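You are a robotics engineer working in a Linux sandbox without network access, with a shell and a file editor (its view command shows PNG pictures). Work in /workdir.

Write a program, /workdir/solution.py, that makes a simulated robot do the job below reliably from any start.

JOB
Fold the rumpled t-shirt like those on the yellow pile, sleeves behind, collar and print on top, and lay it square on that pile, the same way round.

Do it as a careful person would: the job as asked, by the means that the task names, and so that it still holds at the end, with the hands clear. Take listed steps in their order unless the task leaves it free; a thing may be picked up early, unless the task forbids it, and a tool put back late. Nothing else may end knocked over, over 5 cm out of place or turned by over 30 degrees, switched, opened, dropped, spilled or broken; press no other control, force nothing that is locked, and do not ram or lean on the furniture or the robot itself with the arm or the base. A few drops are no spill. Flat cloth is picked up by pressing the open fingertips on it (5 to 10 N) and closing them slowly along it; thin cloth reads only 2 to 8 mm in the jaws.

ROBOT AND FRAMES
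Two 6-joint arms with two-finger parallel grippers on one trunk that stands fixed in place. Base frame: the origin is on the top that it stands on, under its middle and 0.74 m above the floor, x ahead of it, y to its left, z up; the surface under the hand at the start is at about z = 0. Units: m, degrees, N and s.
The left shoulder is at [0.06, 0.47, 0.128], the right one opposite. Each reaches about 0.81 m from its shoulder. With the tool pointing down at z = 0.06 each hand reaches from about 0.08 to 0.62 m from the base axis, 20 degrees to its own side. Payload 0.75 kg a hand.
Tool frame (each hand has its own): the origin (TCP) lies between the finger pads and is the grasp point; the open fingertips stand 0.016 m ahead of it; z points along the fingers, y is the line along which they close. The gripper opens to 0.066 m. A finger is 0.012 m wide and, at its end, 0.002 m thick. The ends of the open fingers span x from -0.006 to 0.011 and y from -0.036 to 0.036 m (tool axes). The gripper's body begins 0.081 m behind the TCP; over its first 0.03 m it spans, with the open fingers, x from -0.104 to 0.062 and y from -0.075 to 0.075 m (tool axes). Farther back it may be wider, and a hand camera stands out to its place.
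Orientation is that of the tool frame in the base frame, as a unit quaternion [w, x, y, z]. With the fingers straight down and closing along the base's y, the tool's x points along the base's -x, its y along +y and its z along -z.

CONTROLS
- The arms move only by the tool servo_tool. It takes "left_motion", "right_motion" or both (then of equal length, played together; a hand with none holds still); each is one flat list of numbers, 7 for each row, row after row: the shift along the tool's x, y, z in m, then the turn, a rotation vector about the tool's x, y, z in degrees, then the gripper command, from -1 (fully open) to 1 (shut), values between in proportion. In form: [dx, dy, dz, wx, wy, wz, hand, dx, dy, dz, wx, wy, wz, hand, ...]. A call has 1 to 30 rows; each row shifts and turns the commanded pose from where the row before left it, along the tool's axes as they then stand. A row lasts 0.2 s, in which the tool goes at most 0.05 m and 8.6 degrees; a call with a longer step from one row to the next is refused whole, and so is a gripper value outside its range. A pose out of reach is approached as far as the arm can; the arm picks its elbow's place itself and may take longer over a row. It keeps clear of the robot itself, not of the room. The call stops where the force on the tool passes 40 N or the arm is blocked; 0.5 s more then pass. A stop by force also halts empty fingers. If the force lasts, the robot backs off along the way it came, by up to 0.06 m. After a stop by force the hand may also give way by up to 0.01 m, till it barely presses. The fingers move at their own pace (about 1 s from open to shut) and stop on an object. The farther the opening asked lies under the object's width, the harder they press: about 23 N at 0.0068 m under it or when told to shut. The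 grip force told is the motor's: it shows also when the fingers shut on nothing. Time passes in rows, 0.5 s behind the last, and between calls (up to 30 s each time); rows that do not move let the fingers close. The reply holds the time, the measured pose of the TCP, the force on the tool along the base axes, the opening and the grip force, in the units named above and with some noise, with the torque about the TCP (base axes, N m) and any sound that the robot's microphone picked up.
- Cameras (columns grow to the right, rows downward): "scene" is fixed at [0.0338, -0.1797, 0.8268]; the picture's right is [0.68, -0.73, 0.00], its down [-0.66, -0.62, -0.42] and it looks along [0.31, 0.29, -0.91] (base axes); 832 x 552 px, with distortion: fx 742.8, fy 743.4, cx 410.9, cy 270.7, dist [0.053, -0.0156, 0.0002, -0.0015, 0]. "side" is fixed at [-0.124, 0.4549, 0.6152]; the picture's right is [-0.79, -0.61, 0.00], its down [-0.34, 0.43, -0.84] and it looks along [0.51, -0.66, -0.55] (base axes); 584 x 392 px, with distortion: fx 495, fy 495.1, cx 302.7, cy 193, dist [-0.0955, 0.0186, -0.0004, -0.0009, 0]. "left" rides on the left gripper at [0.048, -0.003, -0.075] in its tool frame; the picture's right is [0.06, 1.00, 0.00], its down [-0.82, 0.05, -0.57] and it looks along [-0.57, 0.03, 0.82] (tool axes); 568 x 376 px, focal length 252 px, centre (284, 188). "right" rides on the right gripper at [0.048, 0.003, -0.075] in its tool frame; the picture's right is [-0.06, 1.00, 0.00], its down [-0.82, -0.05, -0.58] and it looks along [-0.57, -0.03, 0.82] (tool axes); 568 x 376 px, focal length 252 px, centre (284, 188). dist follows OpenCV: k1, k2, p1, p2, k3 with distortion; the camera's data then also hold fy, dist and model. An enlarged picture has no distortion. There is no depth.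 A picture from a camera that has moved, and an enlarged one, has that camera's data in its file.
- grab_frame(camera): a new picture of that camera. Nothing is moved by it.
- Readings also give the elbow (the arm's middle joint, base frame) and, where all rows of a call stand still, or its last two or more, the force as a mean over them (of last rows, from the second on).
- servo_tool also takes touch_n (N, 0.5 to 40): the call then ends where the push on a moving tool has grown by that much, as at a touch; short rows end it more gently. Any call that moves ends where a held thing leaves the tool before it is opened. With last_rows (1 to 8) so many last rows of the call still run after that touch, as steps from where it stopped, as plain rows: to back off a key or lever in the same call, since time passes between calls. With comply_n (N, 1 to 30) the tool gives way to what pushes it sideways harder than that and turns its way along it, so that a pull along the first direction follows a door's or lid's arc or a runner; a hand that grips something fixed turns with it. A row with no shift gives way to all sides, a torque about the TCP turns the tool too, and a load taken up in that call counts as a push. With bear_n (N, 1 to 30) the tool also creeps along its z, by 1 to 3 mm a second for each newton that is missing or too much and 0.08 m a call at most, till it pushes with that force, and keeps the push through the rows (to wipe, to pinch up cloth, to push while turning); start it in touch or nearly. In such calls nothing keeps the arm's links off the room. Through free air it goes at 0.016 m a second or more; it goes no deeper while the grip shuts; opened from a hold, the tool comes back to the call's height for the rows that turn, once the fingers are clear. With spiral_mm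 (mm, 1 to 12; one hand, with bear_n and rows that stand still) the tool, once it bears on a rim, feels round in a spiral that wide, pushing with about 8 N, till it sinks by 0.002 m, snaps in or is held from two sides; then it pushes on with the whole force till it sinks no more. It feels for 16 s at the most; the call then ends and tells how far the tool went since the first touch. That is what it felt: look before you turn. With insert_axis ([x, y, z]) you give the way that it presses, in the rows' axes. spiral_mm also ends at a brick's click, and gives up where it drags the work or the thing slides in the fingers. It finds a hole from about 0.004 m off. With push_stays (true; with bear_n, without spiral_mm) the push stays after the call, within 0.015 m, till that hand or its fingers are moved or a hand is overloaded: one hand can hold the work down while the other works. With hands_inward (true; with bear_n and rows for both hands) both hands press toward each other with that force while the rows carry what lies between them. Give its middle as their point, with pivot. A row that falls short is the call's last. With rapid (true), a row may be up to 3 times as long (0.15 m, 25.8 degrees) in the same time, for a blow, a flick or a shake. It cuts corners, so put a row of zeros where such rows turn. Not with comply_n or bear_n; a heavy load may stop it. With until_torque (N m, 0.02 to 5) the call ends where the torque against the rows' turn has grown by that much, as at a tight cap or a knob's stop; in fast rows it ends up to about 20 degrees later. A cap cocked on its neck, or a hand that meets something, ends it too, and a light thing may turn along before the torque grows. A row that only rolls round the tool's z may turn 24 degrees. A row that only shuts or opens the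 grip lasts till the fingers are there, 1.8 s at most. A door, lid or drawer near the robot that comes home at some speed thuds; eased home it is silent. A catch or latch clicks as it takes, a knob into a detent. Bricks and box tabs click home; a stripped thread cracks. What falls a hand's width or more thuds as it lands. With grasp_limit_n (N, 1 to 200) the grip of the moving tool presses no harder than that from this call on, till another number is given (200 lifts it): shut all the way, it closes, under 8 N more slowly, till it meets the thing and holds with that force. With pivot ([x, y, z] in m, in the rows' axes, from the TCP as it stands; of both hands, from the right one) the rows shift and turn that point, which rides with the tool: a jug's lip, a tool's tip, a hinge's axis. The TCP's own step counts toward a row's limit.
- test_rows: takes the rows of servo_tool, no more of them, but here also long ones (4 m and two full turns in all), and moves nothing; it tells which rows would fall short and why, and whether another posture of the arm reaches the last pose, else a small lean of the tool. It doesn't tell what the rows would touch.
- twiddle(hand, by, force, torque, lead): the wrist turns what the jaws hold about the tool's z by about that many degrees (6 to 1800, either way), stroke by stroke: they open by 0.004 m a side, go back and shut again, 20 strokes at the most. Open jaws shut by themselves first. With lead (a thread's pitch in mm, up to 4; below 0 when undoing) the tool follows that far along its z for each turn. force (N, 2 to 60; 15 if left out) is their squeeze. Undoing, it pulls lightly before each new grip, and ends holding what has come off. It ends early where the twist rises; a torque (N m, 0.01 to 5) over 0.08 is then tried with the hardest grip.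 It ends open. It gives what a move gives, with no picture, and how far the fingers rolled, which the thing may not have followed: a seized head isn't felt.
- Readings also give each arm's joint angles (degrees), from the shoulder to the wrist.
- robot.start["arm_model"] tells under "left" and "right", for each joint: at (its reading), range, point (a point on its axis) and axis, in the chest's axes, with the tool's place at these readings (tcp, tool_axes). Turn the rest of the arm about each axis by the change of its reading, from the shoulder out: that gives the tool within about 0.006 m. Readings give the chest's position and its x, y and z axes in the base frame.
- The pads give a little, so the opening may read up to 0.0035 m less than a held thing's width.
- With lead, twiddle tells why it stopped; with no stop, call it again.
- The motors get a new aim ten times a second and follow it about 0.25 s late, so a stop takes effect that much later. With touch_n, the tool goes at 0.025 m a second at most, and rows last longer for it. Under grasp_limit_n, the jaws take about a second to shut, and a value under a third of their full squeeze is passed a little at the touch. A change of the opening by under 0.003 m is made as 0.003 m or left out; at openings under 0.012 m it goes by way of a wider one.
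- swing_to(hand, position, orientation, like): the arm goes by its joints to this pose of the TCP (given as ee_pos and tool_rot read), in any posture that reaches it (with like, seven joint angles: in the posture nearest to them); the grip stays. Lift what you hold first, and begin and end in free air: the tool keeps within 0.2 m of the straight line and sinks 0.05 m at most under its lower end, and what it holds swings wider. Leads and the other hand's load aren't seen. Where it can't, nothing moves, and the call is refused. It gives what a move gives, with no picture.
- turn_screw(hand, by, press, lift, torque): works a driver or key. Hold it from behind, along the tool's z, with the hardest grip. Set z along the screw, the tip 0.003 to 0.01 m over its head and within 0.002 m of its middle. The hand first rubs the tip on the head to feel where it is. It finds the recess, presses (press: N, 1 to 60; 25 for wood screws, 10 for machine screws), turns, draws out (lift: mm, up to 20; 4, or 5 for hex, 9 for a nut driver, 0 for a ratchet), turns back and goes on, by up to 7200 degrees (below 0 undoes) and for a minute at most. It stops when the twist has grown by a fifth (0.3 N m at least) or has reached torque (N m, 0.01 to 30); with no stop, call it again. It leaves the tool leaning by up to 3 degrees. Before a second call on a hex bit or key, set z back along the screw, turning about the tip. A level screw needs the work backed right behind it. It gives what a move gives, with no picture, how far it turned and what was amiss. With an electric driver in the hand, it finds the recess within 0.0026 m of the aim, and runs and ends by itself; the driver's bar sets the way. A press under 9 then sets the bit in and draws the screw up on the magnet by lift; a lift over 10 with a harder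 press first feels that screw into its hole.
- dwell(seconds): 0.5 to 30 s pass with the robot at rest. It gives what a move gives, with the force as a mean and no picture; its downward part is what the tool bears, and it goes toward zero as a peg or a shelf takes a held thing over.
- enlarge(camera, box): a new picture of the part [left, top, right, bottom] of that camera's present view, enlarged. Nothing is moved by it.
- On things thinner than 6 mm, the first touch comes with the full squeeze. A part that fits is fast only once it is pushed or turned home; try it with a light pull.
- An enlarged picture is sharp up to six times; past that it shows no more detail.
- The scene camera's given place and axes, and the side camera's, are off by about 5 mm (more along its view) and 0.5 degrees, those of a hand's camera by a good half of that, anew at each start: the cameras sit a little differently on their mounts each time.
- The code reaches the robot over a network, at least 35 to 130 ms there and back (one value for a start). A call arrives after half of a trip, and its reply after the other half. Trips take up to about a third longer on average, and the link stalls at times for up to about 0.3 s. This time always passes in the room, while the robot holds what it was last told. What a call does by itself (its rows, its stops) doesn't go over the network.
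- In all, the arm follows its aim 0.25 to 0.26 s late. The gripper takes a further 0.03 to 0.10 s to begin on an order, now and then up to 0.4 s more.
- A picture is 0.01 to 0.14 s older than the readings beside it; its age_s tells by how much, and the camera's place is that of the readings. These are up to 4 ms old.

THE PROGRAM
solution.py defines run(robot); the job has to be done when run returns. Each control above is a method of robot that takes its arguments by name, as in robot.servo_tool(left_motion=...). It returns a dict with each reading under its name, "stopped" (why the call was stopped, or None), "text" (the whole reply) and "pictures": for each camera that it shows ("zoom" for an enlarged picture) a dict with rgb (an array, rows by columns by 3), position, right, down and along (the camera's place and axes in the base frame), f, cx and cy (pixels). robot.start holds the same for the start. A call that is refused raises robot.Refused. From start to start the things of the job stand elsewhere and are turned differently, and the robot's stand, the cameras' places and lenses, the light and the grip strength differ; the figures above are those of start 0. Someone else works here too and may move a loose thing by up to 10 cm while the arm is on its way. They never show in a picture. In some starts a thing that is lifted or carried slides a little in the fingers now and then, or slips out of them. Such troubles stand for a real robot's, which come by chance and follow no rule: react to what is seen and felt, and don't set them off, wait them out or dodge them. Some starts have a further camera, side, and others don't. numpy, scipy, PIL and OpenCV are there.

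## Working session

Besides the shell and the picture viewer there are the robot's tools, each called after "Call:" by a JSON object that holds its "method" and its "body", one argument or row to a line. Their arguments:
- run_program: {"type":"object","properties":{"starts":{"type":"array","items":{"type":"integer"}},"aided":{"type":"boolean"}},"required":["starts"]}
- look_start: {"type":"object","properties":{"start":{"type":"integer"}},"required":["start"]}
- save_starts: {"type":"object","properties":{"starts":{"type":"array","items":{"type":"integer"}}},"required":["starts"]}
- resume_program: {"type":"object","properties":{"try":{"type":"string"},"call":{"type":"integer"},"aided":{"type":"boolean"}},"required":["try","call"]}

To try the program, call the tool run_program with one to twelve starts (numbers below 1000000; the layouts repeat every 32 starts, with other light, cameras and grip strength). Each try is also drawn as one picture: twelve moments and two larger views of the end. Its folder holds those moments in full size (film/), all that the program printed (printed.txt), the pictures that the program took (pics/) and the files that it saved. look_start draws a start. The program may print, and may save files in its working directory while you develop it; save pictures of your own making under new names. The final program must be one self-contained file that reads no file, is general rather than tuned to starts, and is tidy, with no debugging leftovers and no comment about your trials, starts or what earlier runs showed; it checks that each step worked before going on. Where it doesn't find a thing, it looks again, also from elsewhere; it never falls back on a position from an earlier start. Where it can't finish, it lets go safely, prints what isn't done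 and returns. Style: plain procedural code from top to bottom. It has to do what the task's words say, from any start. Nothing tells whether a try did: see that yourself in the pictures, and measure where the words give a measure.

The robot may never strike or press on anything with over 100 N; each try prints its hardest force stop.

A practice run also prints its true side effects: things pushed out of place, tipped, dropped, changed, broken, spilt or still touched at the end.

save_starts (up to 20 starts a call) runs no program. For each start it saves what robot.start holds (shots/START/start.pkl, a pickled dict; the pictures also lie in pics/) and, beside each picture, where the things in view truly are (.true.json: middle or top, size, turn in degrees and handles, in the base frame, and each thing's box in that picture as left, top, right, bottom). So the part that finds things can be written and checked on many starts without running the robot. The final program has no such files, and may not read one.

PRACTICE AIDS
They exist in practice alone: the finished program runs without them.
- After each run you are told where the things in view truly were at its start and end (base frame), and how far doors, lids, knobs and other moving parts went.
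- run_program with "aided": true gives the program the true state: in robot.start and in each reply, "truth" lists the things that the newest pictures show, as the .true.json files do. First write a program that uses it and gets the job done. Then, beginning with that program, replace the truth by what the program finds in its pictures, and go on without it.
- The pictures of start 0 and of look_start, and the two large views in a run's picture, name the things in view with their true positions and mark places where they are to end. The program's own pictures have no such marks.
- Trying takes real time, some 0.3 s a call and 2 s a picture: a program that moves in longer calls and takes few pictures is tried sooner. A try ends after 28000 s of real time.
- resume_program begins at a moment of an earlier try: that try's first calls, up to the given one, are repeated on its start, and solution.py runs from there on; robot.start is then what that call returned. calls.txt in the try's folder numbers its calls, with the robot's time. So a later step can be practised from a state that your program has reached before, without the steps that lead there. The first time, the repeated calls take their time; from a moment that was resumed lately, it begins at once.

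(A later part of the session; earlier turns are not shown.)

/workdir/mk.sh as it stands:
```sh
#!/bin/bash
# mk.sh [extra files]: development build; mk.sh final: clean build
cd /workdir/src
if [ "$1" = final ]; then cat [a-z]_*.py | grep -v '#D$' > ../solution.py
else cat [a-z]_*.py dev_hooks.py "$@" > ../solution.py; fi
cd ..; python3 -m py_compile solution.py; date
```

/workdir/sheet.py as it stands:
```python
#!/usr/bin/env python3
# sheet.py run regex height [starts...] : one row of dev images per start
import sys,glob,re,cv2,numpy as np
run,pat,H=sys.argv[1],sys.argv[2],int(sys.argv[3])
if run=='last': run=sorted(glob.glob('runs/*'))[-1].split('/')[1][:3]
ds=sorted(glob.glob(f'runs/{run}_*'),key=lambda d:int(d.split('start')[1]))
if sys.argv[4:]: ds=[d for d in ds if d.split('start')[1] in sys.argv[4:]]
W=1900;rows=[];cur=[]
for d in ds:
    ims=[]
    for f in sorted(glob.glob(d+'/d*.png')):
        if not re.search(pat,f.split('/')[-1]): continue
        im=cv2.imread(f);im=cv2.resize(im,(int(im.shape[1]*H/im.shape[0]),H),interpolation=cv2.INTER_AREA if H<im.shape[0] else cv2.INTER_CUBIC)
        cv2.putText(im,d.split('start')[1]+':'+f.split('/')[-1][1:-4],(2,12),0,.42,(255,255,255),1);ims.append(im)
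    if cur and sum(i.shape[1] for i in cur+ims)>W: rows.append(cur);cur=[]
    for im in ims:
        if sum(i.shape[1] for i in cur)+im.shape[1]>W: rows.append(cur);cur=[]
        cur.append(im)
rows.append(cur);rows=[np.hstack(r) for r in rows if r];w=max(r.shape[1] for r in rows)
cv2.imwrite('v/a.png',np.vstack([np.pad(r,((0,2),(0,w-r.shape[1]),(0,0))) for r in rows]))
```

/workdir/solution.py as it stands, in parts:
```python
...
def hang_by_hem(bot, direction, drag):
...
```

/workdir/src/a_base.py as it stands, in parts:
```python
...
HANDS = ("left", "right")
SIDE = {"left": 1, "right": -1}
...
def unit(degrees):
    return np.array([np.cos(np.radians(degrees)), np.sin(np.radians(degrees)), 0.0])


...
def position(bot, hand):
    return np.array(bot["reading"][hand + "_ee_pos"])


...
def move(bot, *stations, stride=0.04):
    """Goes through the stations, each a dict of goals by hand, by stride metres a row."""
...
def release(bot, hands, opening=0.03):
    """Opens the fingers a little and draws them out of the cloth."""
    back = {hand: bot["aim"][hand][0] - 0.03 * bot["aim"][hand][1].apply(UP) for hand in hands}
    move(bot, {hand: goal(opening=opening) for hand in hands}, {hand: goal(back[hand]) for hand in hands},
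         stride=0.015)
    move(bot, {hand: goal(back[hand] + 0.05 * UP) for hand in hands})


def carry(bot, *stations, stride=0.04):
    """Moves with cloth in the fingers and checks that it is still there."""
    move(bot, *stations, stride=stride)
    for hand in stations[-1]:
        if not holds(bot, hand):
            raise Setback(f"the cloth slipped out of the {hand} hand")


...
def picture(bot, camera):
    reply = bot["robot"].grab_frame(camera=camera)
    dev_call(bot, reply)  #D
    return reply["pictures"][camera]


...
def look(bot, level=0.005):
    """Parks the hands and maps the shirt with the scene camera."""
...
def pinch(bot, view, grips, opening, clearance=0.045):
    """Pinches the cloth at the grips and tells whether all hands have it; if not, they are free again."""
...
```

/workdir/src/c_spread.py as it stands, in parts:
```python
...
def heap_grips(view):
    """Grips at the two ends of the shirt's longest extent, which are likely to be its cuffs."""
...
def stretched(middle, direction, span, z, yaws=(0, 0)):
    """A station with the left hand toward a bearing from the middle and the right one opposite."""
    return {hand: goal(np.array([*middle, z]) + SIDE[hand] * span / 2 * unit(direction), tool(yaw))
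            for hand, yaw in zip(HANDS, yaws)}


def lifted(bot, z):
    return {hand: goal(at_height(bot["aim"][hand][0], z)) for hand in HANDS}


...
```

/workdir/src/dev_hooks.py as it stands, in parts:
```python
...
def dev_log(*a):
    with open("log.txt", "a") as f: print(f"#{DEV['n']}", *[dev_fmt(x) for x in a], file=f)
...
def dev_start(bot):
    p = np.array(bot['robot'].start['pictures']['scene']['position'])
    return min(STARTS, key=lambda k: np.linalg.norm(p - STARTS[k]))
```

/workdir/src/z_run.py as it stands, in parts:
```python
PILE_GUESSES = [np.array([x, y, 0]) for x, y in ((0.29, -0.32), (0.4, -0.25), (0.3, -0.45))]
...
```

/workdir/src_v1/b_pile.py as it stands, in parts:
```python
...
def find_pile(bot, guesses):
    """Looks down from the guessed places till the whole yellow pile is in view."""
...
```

View /workdir/v/a.png

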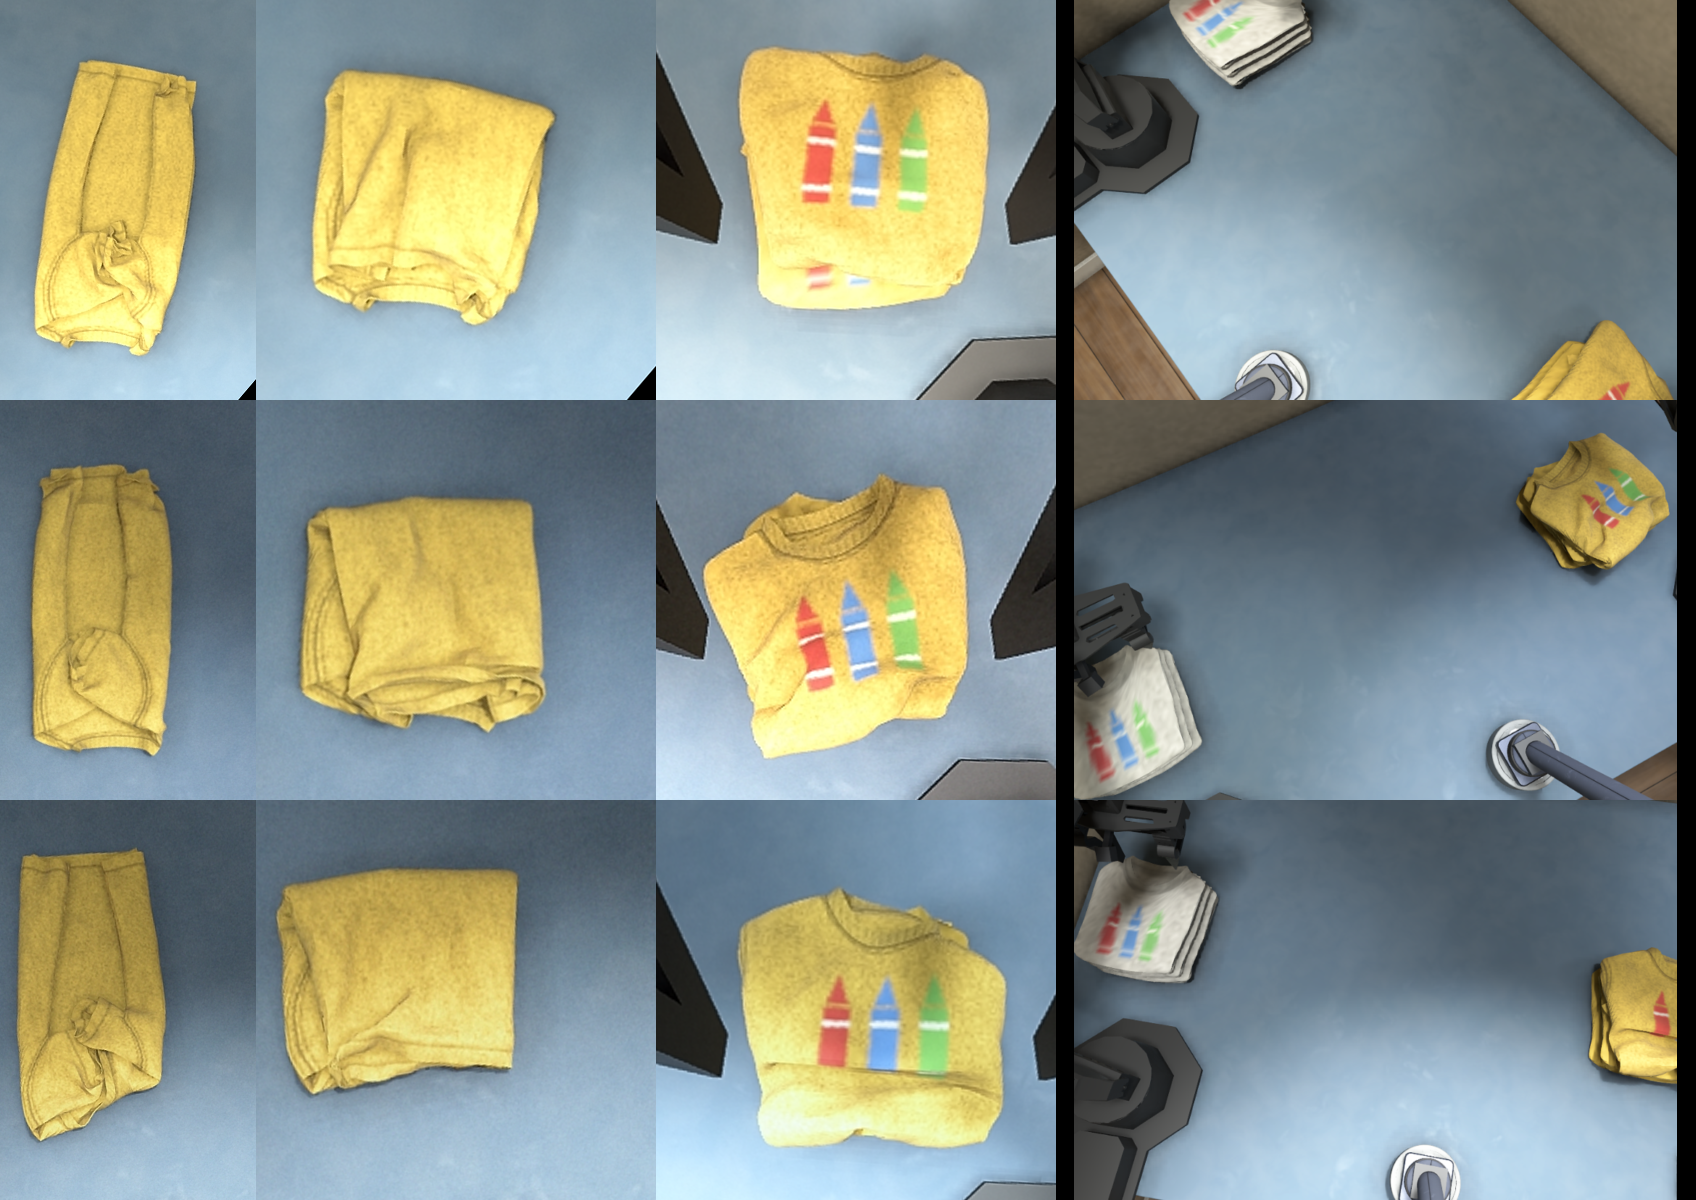

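```bash
cd /workdir && for s in 1 14 30; do echo "== $s"; awk '/pile fine/{f=1} f{print}' runs/029_start$s/log.txt | grep -v "match\|look\|END\|NOTE" | cut -c1-270; done
```

```text
== 1
#126 pile fine {middle=[0.3023, -0.3189, 0.0] heading=0.6144 length=0.1869 width=0.1807 top=0.0600} top est 0.0413
#128 packet {middle=[0.2423, 0.0624, 0.0] heading=-7.5946 length=0.1897 width=0.1828} -10.4682
#136 pinch t=191.9 l: p=[0.3538, 0.1279, 0.0148] miss=[-0.0009, 0.0006] Fz=4.7 gap=0.0019; r: p=[0.3208, -0.0246, 0.0198] miss=[-0.0017, 0.0015] Fz=9.5 gap=0.0033;
#137 station [0.4283, -0.2087, 0.29] 10.5000
#137 station [0.4251, -0.2197, 0.25] 7.5000
#137 station [0.382, -0.2456, 0.215] 0.0000
#137 station [0.3321, -0.2462, 0.18] 0.0000
#137 station [0.2921, -0.2466, 0.15] 0.0000
#137 station [0.2571, -0.247, 0.115] 0.0000
#137 station [0.2321, -0.2472, 0.09] 0.0000
#138 over t=199.8 l: p=[0.4299, -0.2092, 0.2837] e=[0.0016, -0.0005, -0.0063] F=[-11.7, 23.8, -3.7] gap=0.0015; r: p=[0.436, -0.3589, 0.2887] e=[-0.0041, -0.0011, -0.0013] F=[-15.9, -2.8, -12.2] gap=0.0026;
#139 laid t=204.7 l: p=[0.2431, -0.2476, 0.082] e=[0.011, -0.0004, -0.008] F=[8.6, -23.6, 2.4] gap=0.0015; r: p=[0.2317, -0.3954, 0.0907] e=[0.002, 0.0018, 0.0007] F=[11.2, 1.2, 2.8] gap=0.0026;
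== 14
#127 pile fine {middle=[0.296, -0.3119, 0.0] heading=1.3020 length=0.1860 width=0.1760 top=0.0600} top est 0.0444
#129 packet {middle=[0.2307, 0.0658, 0.0] heading=-1.5911 length=0.1827 width=0.1951} 1.9910
#139 STOP clock: 214.9 | left_ee_pos: [0.2851, 0.1657, 0.0157] | left_tool_rot: [0.252, 0.653, 0.668, -0.252] | left_wrist_force: [-2.2, -0.2, 0.7] | left_mean force: [-6.39, 6.88, 22.85] | left_wrist_torque: [0.09, -0.15, 0.24] | left_finger_gap: 0.0027 | left_grasp_fo
                            [ 7.65581969e-01,  3.47428973e-02, -6.42399548e-01],
                            [-6.42787610e-01,  1.11022302e-16, -7.66044443e-01]])) 0.0000] right=[[0.3122, 0.0174, 0.0082] Rotation.from_matrix(array([[-0.06027551,  0.99757497, -0.03480008],
                            [ 0.86392526,  0.06960016,  0.49878748],
                            [ 0.5       ,  0.        , -0.8660254 ]])) 0.0000]}
#141 pinch t=216.6 l: p=[0.2854, 0.1655, 0.0158] miss=[-0.0118, -0.0023] Fz=5.3 gap=0.0027; r: p=[0.3143, 0.0226, 0.0249] miss=[-0.0001, 0.0044] Fz=3.8 gap=0.0038;
#142 station [0.4149, -0.2155, 0.29] 5.5000
#142 station [0.4109, -0.2263, 0.25] 2.5000
#142 station [0.3662, -0.2358, 0.215] 0.0000
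#142 station [0.3163, -0.237, 0.18] 0.0000
#142 station [0.2763, -0.2379, 0.15] 0.0000
#142 station [0.2413, -0.2387, 0.115] 0.0000
#142 station [0.2163, -0.2392, 0.09] 0.0000
#143 over t=224.2 l: p=[0.4149, -0.2181, 0.2882] e=[0.0, -0.0026, -0.0018] F=[-7.6, 15.6, -1.1] gap=0.0027; r: p=[0.4273, -0.3633, 0.2913] e=[-0.0032, 0.0015, 0.0013] F=[-15.9, -2.3, -10.8] gap=0.0038;
#144 laid t=229.1 l: p=[0.2171, -0.2397, 0.0876] e=[0.0008, -0.0005, -0.0024] F=[2.4, -9.5, 3.4] gap=0.0027; r: p=[0.2261, -0.3867, 0.0917] e=[0.0014, 0.0022, 0.0017] F=[11.9, 2.4, 4.5] gap=0.0038;
== 30
#113 pile fine {middle=[0.292, -0.3218, 0.0] heading=1.3322 length=0.1880 width=0.1720 top=0.0600} top est 0.0599
#115 packet {middle=[0.2585, 0.0835, 0.0] heading=3.4682 length=0.1729 width=0.1922} 3.0665
#123 pinch t=187.1 l: p=[0.3142, 0.1713, 0.024] miss=[-0.0016, 0.0008] Fz=9.6 gap=0.0032; r: p=[0.3223, 0.0085, 0.0209] miss=[0.0008, -0.0007] Fz=8.6 gap=0.0056;
#124 station [0.4162, -0.2155, 0.29] 6.5000
#124 station [0.4124, -0.2263, 0.25] 3.5000
#124 station [0.3681, -0.2393, 0.215] 0.0000
#124 station [0.3181, -0.2404, 0.18] 0.0000
#124 station [0.2781, -0.2414, 0.15] 0.0000
#124 station [0.2431, -0.2422, 0.115] 0.0000
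#124 station [0.2181, -0.2428, 0.09] 0.0000
#125 over t=194.8 l: p=[0.421, -0.2179, 0.2794] e=[0.0048, -0.0024, -0.0106] F=[-13.1, 23.7, -4.2] gap=0.0032; r: p=[0.4221, -0.3793, 0.2906] e=[-0.0052, -0.0017, 0.0006] F=[-15.4, -0.8, -11.3] gap=0.0054;
#126 laid t=199.7 l: p=[0.2378, -0.2419, 0.0889] e=[0.0197, 0.0009, -0.0011] F=[10.0, -26.3, 8.1] gap=0.0032; r: p=[0.2219, -0.4034, 0.092] e=[0.002, 0.0019, 0.002] F=[11.1, -0.4, 6.9] gap=0.0056;
```

```bash
cd /workdir && python3 - <<'E'
s=open('src/exp2.txt').read()
s=s[:s.index('def work')]
s=s.replace('''    carry(bot, *up, down[0])
    picture(bot, "scene")
''','''    carry(bot, *up, down[0])
    probe(bot, (0.15, lane), 90, span - 0.03, 0.42, yaws, 10)
''')
s+='''
def probe(bot, middle, direction, span, z, yaws, n):
    for k in range(n):
        move(bot, stretched(middle, direction, span + 0.008 * k, z, yaws))
        r = bot["reading"]; u = unit(direction)
        dev_log("probe", round(span + 0.008 * k, 3), "lag", [round(1000 * SIDE[h] * (bot["aim"][h][0] - position(bot, h)) @ u, 1) for h in HANDS],
                "F", [round(-SIDE[h] * np.array(r[h + "_wrist_force"]) @ u, 1) for h in HANDS], [r[h + "_finger_gap"] for h in HANDS])


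def work(bot):
    bot["pile"] = find_pile(bot, PILE_GUESSES)
    for _ in range(5):
        view = look(bot, 0.012)
        if pinch(bot, view, heap_grips(view), 0.05, clearance=0.06):
            break
    carry(bot, lifted(bot, 0.1), stretched((0.33, 0.05), 110, 0.3, 0.26, (15, 25)), stretched((0.34, 0.04), 120, 0.38, 0.31, (20, 30)))
    probe(bot, (0.34, 0.04), 120, 0.38, 0.31, (20, 30), 12 if dev_start(bot) in (1, 3) else 8)
    end = max(-0.14, bot["pile"]["middle"][1] + 0.17)
    carry(bot, stretched((0.345, 0.10), 150, 0.41, 0.33, (35, 45)), stretched((0.34, 0.14), 160, 0.40, 0.30, (45, 50)),
          stretched((0.345, 0.06), 175, 0.40, 0.25, (45, 50)),
          *[stretched((0.35, y), 180, 0.40, z, (45, 45)) for y, z in ((-0.02, 0.18), (end + 0.02, 0.08), (end, 0.035))])
    release(bot, HANDS)
    hang_by_hem(bot, 90, 0)
'''
open('src/exp3.txt','w').write(s)
E
./mk.sh exp3.txt
```

```text
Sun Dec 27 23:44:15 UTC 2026
```

Call:
{"method": "run_program", "body": {
  "starts": [1,3,22,13],
  "aided": true
}}

```text
start 1: the program ran to its end; ended at 81 s after 56 calls; force stops 0; side effects: none; picture: runs/032_start1/film.png
truly, at the start (base frame, m): yellow t-shirt middle [0.313, 0.096, 0.023], its own corners (two of the hem, then the upper outer ends) [[0.404, 0.09, 0.002], [0.353, 0.166, 0.015], [0.285, 0.197, 0.011], [0.318, -0.011, 0.001]], the middle of its top edge [0.22, 0.159, 0.015], 24% lying open; folded yellow t-shirt middle [0.303, -0.315, 0.051], turned -90.0 degrees; folded yellow t-shirt middle [0.303, -0.321, 0.03], turned -89.0 degrees; folded white t-shirt middle [0.323, 0.507, 0.071], turned -91.0 degrees; folded yellow t-shirt middle [0.308, -0.316, 0.01], turned -91.0 degrees; folded white t-shirt middle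 [0.324, 0.504, 0.05], turned -90.0 degrees; folded white t-shirt middle [0.322, 0.499, 0.03], turned -89.0 degrees; folded white t-shirt middle [0.328, 0.505, 0.01], turned -91.0 degrees
truly, at the end (base frame, m): yellow t-shirt middle [0.351, 0.045, 0.006], its own corners (two of the hem, then the upper outer ends) [[0.529, 0.187, 0.021], [0.528, -0.066, 0.02], [0.273, -0.17, 0.009], [0.26, 0.227, 0.001]], the middle of its top edge [0.173, 0.035, 0.002], 89% lying open; folded white t-shirt middle [0.323, 0.507, 0.071], turned -91.0 degrees; folded white t-shirt middle [0.324, 0.504, 0.05], turned -90.0 degrees; folded yellow t-shirt middle [0.303, -0.315, 0.051], turned -90.0 degrees; folded white t-shirt middle [0.322, 0.499, 0.03], turned -89.0 degrees; folded yellow t-shirt middle [0.303, -0.321, 0.03], turned -89.0 degrees; folded white t-shirt middle [0.328, 0.505, 0.01], turned -91.0 degrees; folded yellow t-shirt middle [0.308, -0.316, 0.01], turned -91.0 degrees; caddy cross wall middle [0.455, -0.713, 0.037], turned 0.0 degrees; marker plate middle [0.335, -0.74, 0.008], turned -90.0 degrees; caddy cross wall middle [0.455, -0.751, 0.037], turned 0.0 degrees; pink memo block middle [0.245, -0.78, 0.039], turned -90.0 degrees; cross wall holder middle [0.455, -0.77, 0.008], turned -90.0 degrees

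start 3: the program ran to its end; ended at 82 s after 54 calls; force stops 0; side effects: none; picture: runs/032_start3/film.png
truly, at the start (base frame, m): yellow t-shirt middle [0.351, 0.094, 0.023], its own corners (two of the hem, then the upper outer ends) [[0.442, 0.082, 0.002], [0.396, 0.161, 0.015], [0.329, 0.196, 0.011], [0.35, -0.014, 0.001]], the middle of its top edge [0.262, 0.162, 0.015], 24% lying open; folded yellow t-shirt middle [0.303, -0.315, 0.051], turned -90.0 degrees; folded yellow t-shirt middle [0.303, -0.321, 0.03], turned -89.0 degrees; folded yellow t-shirt middle [0.308, -0.316, 0.01], turned -91.0 degrees; folded white t-shirt middle [0.323, 0.507, 0.071], turned -91.0 degrees; folded white t-shirt middle [0.324, 0.504, 0.05], turned -90.0 degrees; folded white t-shirt middle [0.322, 0.499, 0.03], turned -89.0 degrees; folded white t-shirt middle [0.328, 0.505, 0.01], turned -91.0 degrees
truly, at the end (base frame, m): yellow t-shirt middle [0.338, 0.062, 0.006], its own corners (two of the hem, then the upper outer ends) [[0.53, 0.193, 0.025], [0.527, -0.061, 0.022], [0.259, -0.136, 0.015], [0.248, 0.212, 0.001]], the middle of its top edge [0.16, 0.06, 0.002], 86% lying open; folded white t-shirt middle [0.323, 0.507, 0.071], turned -91.0 degrees; folded white t-shirt middle [0.324, 0.504, 0.05], turned -90.0 degrees; folded yellow t-shirt middle [0.303, -0.315, 0.051], turned -90.0 degrees; folded white t-shirt middle [0.322, 0.499, 0.03], turned -89.0 degrees; folded yellow t-shirt middle [0.303, -0.321, 0.03], turned -89.0 degrees; folded white t-shirt middle [0.328, 0.505, 0.01], turned -91.0 degrees; folded yellow t-shirt middle [0.308, -0.316, 0.01], turned -91.0 degrees; caddy cross wall middle [0.455, -0.713, 0.037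], turned 0.0 degrees; marker plate middle [0.335, -0.74, 0.008], turned -90.0 degrees; caddy cross wall middle [0.455, -0.751, 0.037], turned 0.0 degrees; cross wall holder middle [0.455, -0.77, 0.008], turned -90.0 degrees

start 22: the program ran to its end; ended at 105 s after 63 calls; force stops 0; side effects: none; picture: runs/032_start22/film.png
truly, at the start (base frame, m): yellow t-shirt middle [0.291, 0.158, 0.023], its own corners (two of the hem, then the upper outer ends) [[0.364, 0.212, 0.002], [0.276, 0.238, 0.015], [0.204, 0.217, 0.011], [0.364, 0.079, 0.001]], the middle of its top edge [0.179, 0.146, 0.015], 24% lying open; caddy cross wall middle [0.405, -0.663, 0.037], turned 0.0 degrees; caddy cross wall middle [0.405, -0.701, 0.037], turned 0.0 degrees; folded yellow t-shirt middle [0.253, -0.265, 0.051], turned -90.0 degrees; folded yellow t-shirt middle [0.253, -0.271, 0.03], turned -89.0 degrees; folded yellow t-shirt middle [0.258, -0.266, 0.01], turned -91.0 degrees; marker plate middle [0.285, -0.69, 0.008], turned -90.0 degrees; cross wall holder middle [0.405, -0.72, 0.008], turned -90.0 degrees; folded white t-shirt middle [0.273, 0.557, 0.071], turned -91.0 degrees; folded white t-shirt middle [0.274, 0.554, 0.05], turned -90.0 degrees; folded white t-shirt middle [0.272, 0.549, 0.03], turned -89.0 degrees; folded white t-shirt middle [0.278, 0.555, 0.01], turned -91.0 degrees
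truly, at the end (base frame, m): yellow t-shirt middle [0.369, 0.104, 0.013], its own corners (two of the hem, then the upper outer ends) [[0.419, 0.158, 0.009], [0.523, 0.008, 0.012], [0.284, -0.006, 0.005], [0.258, 0.231, 0.01]], the middle of its top edge [0.213, 0.07, 0.006], 55% lying open; folded white t-shirt middle [0.273, 0.557, 0.071], turned -91.0 degrees; folded white t-shirt middle [0.274, 0.554, 0.05], turned -90.0 degrees; folded white t-shirt middle [0.272, 0.549, 0.03], turned -89.0 degrees; folded yellow t-shirt middle [0.253, -0.265, 0.051], turned -90.0 degrees; folded yellow t-shirt middle [0.253, -0.271, 0.03], turned -89.0 degrees; folded white t-shirt middle [0.278, 0.555, 0.01], turned -91.0 degrees; folded yellow t-shirt middle [0.258, -0.266, 0.01], turned -91.0 degrees; caddy cross wall middle [0.405, -0.663, 0.037], turned 0.0 degrees; caddy cross wall middle [0.405, -0.701, 0.037], turned 0.0 degrees; marker plate middle [0.285, -0.69, 0.008], turned -90.0 degrees; cross wall holder middle [0.405, -0.72, 0.008], turned -90.0 degrees

start 13: the program ran to its end; ended at 83 s after 51 calls; force stops 0; side effects: none; picture: runs/032_start13/film.png
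truly, at the start (base frame, m): yellow t-shirt middle [0.321, 0.117, 0.023], its own corners (two of the hem, then the upper outer ends) [[0.394, 0.172, 0.002], [0.306, 0.197, 0.015], [0.234, 0.175, 0.011], [0.394, 0.039, 0.001]], the middle of its top edge [0.209, 0.105, 0.015], 24% lying open; folded white t-shirt middle [0.323, 0.507, 0.071], turned -91.0 degrees; folded white t-shirt middle [0.323, 0.504, 0.05], turned -90.0 degrees; folded white t-shirt middle [0.322, 0.499, 0.03], turned -89.0 degrees; folded yellow t-shirt middle [0.303, -0.315, 0.051], turned -90.0 degrees; folded white t-shirt middle [0.327, 0.506, 0.01], turned -91.0 degrees; folded yellow t-shirt middle [0.303, -0.321, 0.03], turned -89.0 degrees; folded yellow t-shirt middle [0.308, -0.315, 0.01], turned -91.0 degrees
truly, at the end (base frame, m): yellow t-shirt middle [0.36, 0.038, 0.007], its own corners (two of the hem, then the upper outer ends) [[0.529, 0.165, 0.017], [0.52, -0.086, 0.011], [0.242, -0.097, 0.018], [0.289, 0.206, 0.003]], the middle of its top edge [0.183, 0.049, 0.003], 81% lying open; folded white t-shirt middle [0.323, 0.507, 0.071], turned -91.0 degrees; folded white t-shirt middle [0.323, 0.504, 0.05], turned -90.0 degrees; folded yellow t-shirt middle [0.303, -0.315, 0.051], turned -90.0 degrees; folded white t-shirt middle [0.322, 0.499, 0.03], turned -89.0 degrees; folded yellow t-shirt middle [0.303, -0.321, 0.03], turned -89.0 degrees; folded white t-shirt middle [0.327, 0.506, 0.01], turned -91.0 degrees; folded yellow t-shirt middle [0.308, -0.315, 0.01], turned -91.0 degrees; caddy cross wall middle [0.455, -0.713, 0.037], turned 0.0 degrees; marker plate middle [0.335, -0.74, 0.008], turned -90.0 degrees; caddy cross wall middle [0.455, -0.751, 0.037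], turned 0.0 degrees
```

```bash
cd /workdir && ./sheet.py last 'marks|look' 270; for s in 1 3 22 13; do echo == $s; grep "probe\|Setback" runs/032_start$s/log.txt | cut -d' ' -f3- | sed 's/0000//g; s/000 / /g; s/000]/]/g'; done
```

```text
== 1
0.3800 lag [3.5 0.4] F [0.4 3.1] [0.0030 0.0019]
0.3880 lag [5.5 0.3] F [13.4 3.4] [0.0030 0.0019]
0.3960 lag [5.4 0.5] F [13.6 -1.3] [0.0030 0.0019]
0.4040 lag [5. 0.9] F [14.4 6.4] [0.0030 0.0019]
0.4120 lag [4.9 1.1] F [14.4 5.2] [0.0030 0.0019]
0.4200 lag [4.3 2.] F [14.3 0.8] [0.0030 0.0019]
0.4280 lag [4.3 2.5] F [13.3 4.3] [0.0030 0.0019]
0.4360 lag [4.6 4.] F [15.3 6.] [0.0030 0.0019]
0.4440 lag [4.6 4.4] F [14.7 1.9] [0.0030 0.0019]
0.4520 lag [4.9 6.7] F [15.3 3.8] [0.0030 0.0019]
0.4600 lag [5.6 7.4] F [15.6 7.4] [0.0030 0.0022]
0.4680 lag [5.7 9.5] F [16.1 3.1] [0.0030 0.0022]
0.2260 lag [-1.6 -1.2] F [-10.8 5.3] [0.0022 0.0019]
0.2340 lag [2.5 -0.] F [5.9 -9.4] [0.0022 0.0019]
0.2420 lag [4.7 1.4] F [13.3 6.9] [0.0022 0.0019]
0.2500 lag [5.1 3.2] F [13.2 -0.5] [0.0022 0.0019]
0.2580 lag [5.2 4.5] F [12.8 8.2] [0.0022 0.0019]
0.2660 lag [5.1 4.7] F [13.6 3.5] [0.0022 0.0019]
0.2740 lag [5.7 5.2] F [13.8 0.5] [0.0022 0.0019]
0.2820 lag [6.6 4.6] F [15.1 -1.9] [0.0022 0.0019]
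0.2900 lag [7.7 6.6] F [16.4 6.6] [0.0022 0.0019]
0.2980 lag [9.6 6.4] F [16. 3.7] [0.0022 0.0019]
== 3
0.3800 lag [2.8 0.5] F [2.2 -0.1] [0.0030 0.0018]
0.3880 lag [4. 1.6] F [15.2 0.9] [0.0030 0.0018]
0.3960 lag [4.1 2.6] F [15.8 0.8] [0.0030 0.0018]
0.4040 lag [3.9 2.6] F [14.5 4.3] [0.0030 0.0018]
0.4120 lag [4.4 3.6] F [15.1 4.2] [0.0030 0.0018]
0.4200 lag [4.7 4.7] F [15.2 3.4] [0.0030 0.0018]
0.4280 lag [5. 6.9] F [16.6 4.1] [0.0030 0.0018]
0.4360 lag [5.6 8.3] F [17.5 6.4] [0.0030 0.0018]
0.4440 lag [6.1 10.] F [17.8 6.9] [0.0030 0.0018]
0.4520 lag [5.8 12.5] F [18.3 5.9] [0.0030 0.0021]
0.4600 lag [6.8 15.1] F [20. 9.] [0.0030 0.0021]
0.4680 lag [7.5 16.4] F [20.5 10.5] [0.0030 0.0018]
0.2270 lag [-3.4 1.9] F [-11.3 9.3] [0.0015 0.0015]
0.2350 lag [0.7 4.2] F [6.4 2.3] [0.0015 0.0015]
0.2430 lag [4.5 4.9] F [12.7 1.] [0.0015 0.0015]
0.2510 lag [5.9 5.9] F [12.6 12.8] [0.0015 0.0015]
0.2590 lag [5. 3.7] F [12.9 11.9] [0.0015 0.0015]
0.2670 lag [5.8 4.8] F [13.8 17.2] [0.0015 0.0015]
0.2750 lag [5.2 5.6] F [13.8 10.1] [0.0015 0.0015]
0.2830 lag [5.7 7.] F [14.2 16.2] [0.0015 0.0015]
0.2910 lag [6.1 6.9] F [15. 8.] [0.0015 0.0015]
0.2990 lag [6.6 7.8] F [16.5 14.7] [0.0015 0.0015]
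== 22
0.3800 lag [5. 3.2] F [0.9 0.2] [0.0026 0.0018]
0.3880 lag [6.7 3.8] F [14.2 1.9] [0.0026 0.0018]
0.3960 lag [5.6 2.8] F [15.7 -0.5] [0.0026 0.0018]
0.4040 lag [5.4 2.6] F [16.5 0.8] [0.0026 0.0018]
0.4120 lag [6.9 3.3] F [15.4 1.1] [0.0026 0.0018]
0.4200 lag [6.2 2.9] F [15.5 2.5] [0.0026 0.0018]
0.4280 lag [5.8 3.] F [16.2 3.5] [0.0026 0.0018]
0.4360 lag [5.1 4.2] F [15.4 3.1] [0.0026 0.0018]
0.1240 lag [-0.8 2.4] F [-13.4 5.9] [0.0011 0.0027]
0.1320 lag [3.5 7.4] F [4.1 12.4] [0.0011 0.0027]
0.1400 lag [7.3 6.5] F [16. -3.5] [0.0011 0.0027]
0.1480 lag [7.2 8.5] F [15.5 10.7] [0.0011 0.0027]
0.1560 lag [6.3 8.9] F [14.7 -0.7] [0.0011 0.0027]
0.1640 lag [6.1 10.3] F [15.4 13.] [0.0011 0.0027]
0.1720 lag [6.3 10.1] F [15.3 9.9] [0.0011 0.0027]
0.1800 lag [6.3 11.1] F [11.2 19.4] [0.0011 0.0027]
0.1880 lag [6.5 9.6] F [15.9 -2.5] [0.0011 0.0027]
0.1960 lag [7.6 12.] F [16.8 19.5] [0.0011 0.0027]
== 13
0.3800 lag [4.1 -0.] F [0.9 2.8] [0.0025 0.0016]
0.3880 lag [5.3 2.2] F [13.7 6.5] [0.0025 0.0016]
0.3960 lag [4.4 2.3] F [13.7 1.3] [0.0025 0.0016]
0.4040 lag [5.1 2.] F [14. 1.9] [0.0025 0.0016]
0.4120 lag [5.2 2.9] F [13.2 3.2] [0.0025 0.0016]
0.4200 lag [4.7 3.7] F [11. 3.7] [0.0025 0.0016]
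0.4280 lag [4.7 3.9] F [13.9 5.8] [0.0025 0.0016]
0.4360 lag [4.8 5.3] F [13.7 3.4] [0.0025 0.0016]
0.2230 lag [-0.8 0.7] F [-12.3 3.8] [0.0043 0.0016]
0.2310 lag [1.7 3.1] F [-11.4 2.1] [0.0043 0.0016]
0.2390 lag [5.6 4.5] F [11.6 8.2] [0.0043 0.0016]
0.2470 lag [8. 2.8] F [14. -5.2] [0.0043 0.0016]
0.2550 lag [8.8 4.9] F [15.8 5.2] [0.0043 0.0016]
0.2630 lag [8.7 6.1] F [15.1 10.3] [0.0043 0.0016]
0.2710 lag [10. 6.9] F [16.4 20.1] [0.0043 0.0016]
0.2790 lag [10.2 6.1] F [17.7 -0.1] [0.0043 0.0016]
0.2870 lag [12. 8.3] F [15.5 14.] [0.0043 0.0016]
0.2950 lag [12.7 9.2] F [20.5 15.1] [0.0043 0.0016]
```

View /workdir/v/a.png

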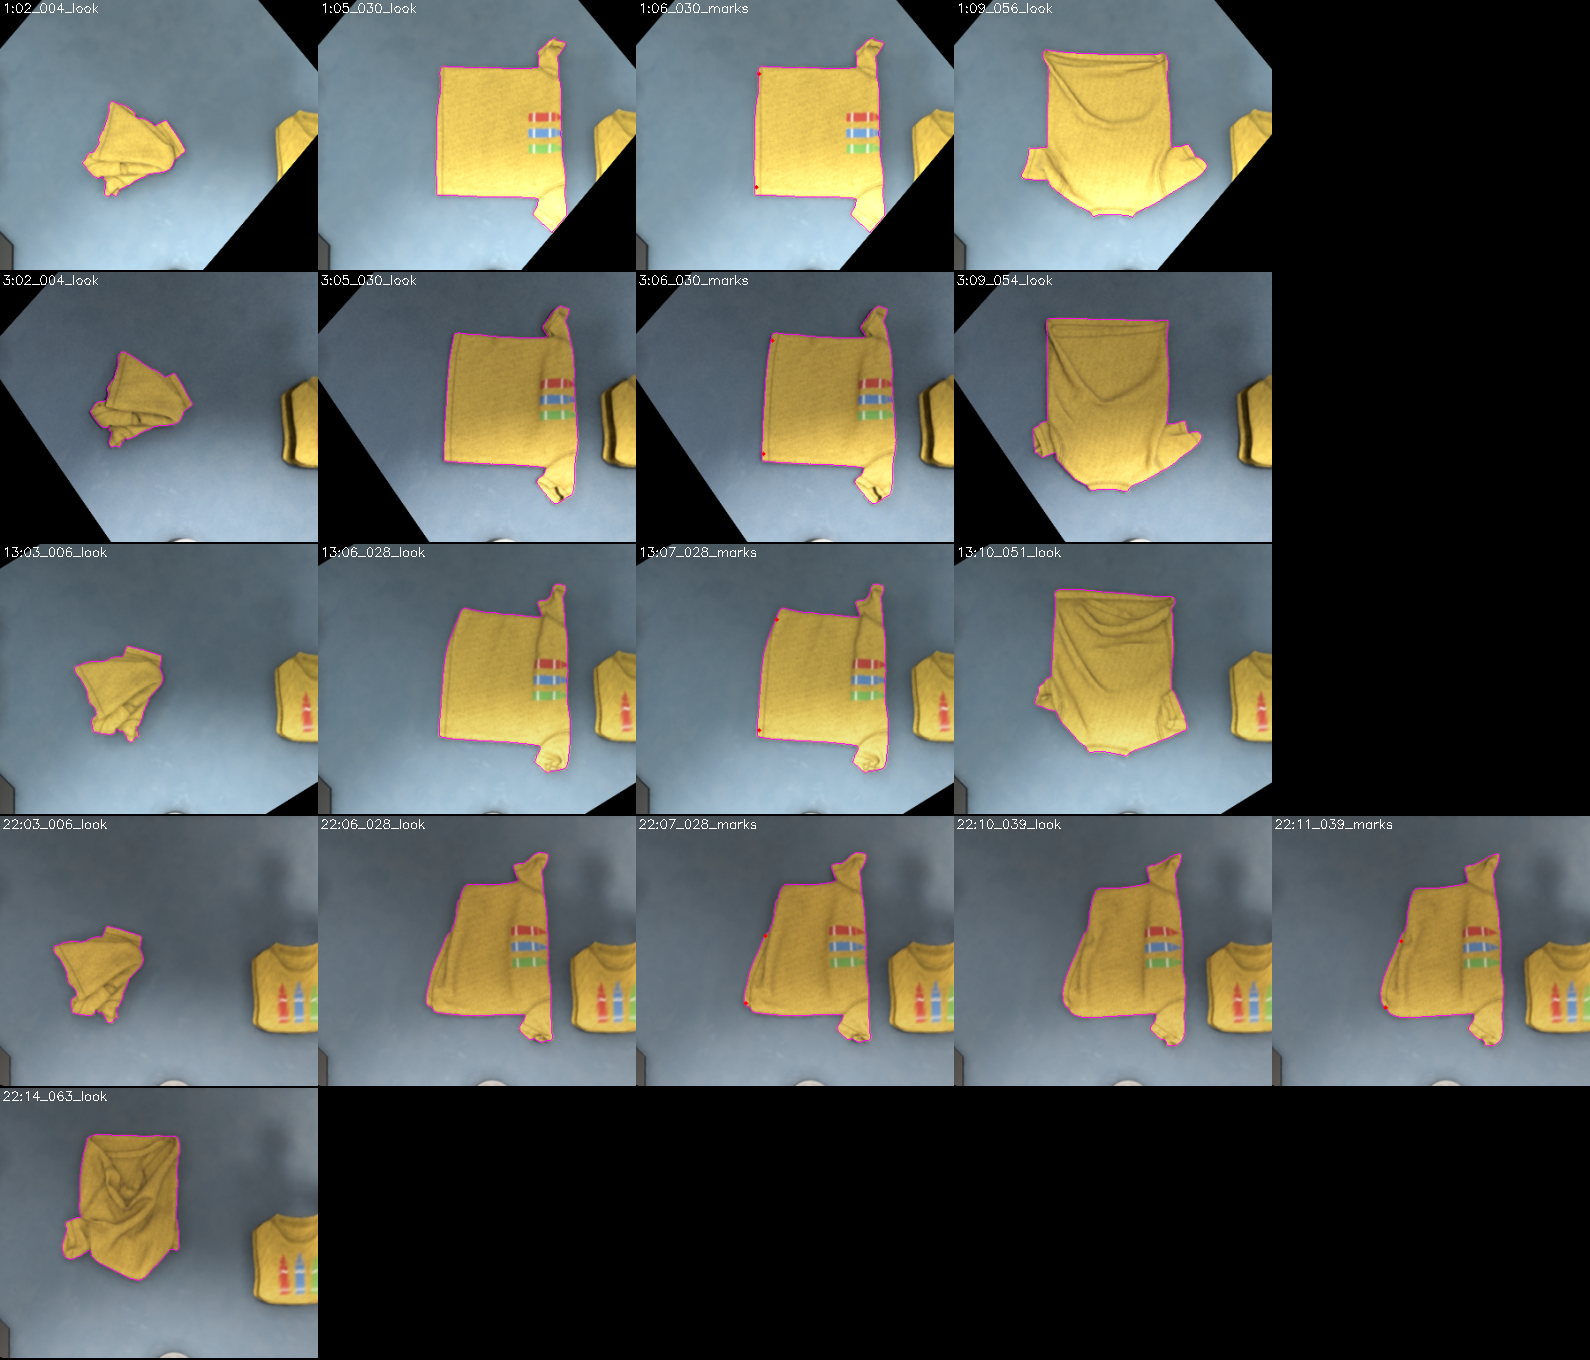

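```bash
cd /workdir && cut -c1-250 runs/029_start45/log.txt | grep -v "^ " | tail -6; cat runs/029_start45/calls.txt | tail -5 | cut -c1-300; python3 - <<'E'
import cv2,glob,numpy as np
ims=[cv2.imread(f) for f in sorted(glob.glob(f'/workdir/runs/029_start45/film/*.png'))[6:]]
cv2.imwrite('/workdir/v/a.png',cv2.resize(np.vstack([np.hstack(ims[:3]),np.hstack(ims[3:])]),None,fx=.7,fy=.7,interpolation=cv2.INTER_AREA))
E
```

```text
#8 match left [0.2532, 0.1743] shift [-0.01, 0.0] total [-0.01, 0.0] score 0.9320
#9 match right [0.4317, 0.0518] shift [-0.018, -0.018] total [-0.018, -0.018] score 0.9691
#15 pinch t=18.1 l: p=[0.2428, 0.173, 0.0227] miss=[-0.0004, -0.0013] Fz=6.3 gap=0.0026; r: p=[0.411, 0.0371, 0.0125] miss=[-0.0027, 0.0033] Fz=10.1 gap=0.0017;
#17 Traceback (most recent call last):
<run_path>.Setback: the cloth slipped out of the right hand

13 11.8 s servo_tool
14 12.6 s servo_tool
15 18.1 s servo_tool
16 24.8 s servo_tool
17 27.3 s servo_tool
```

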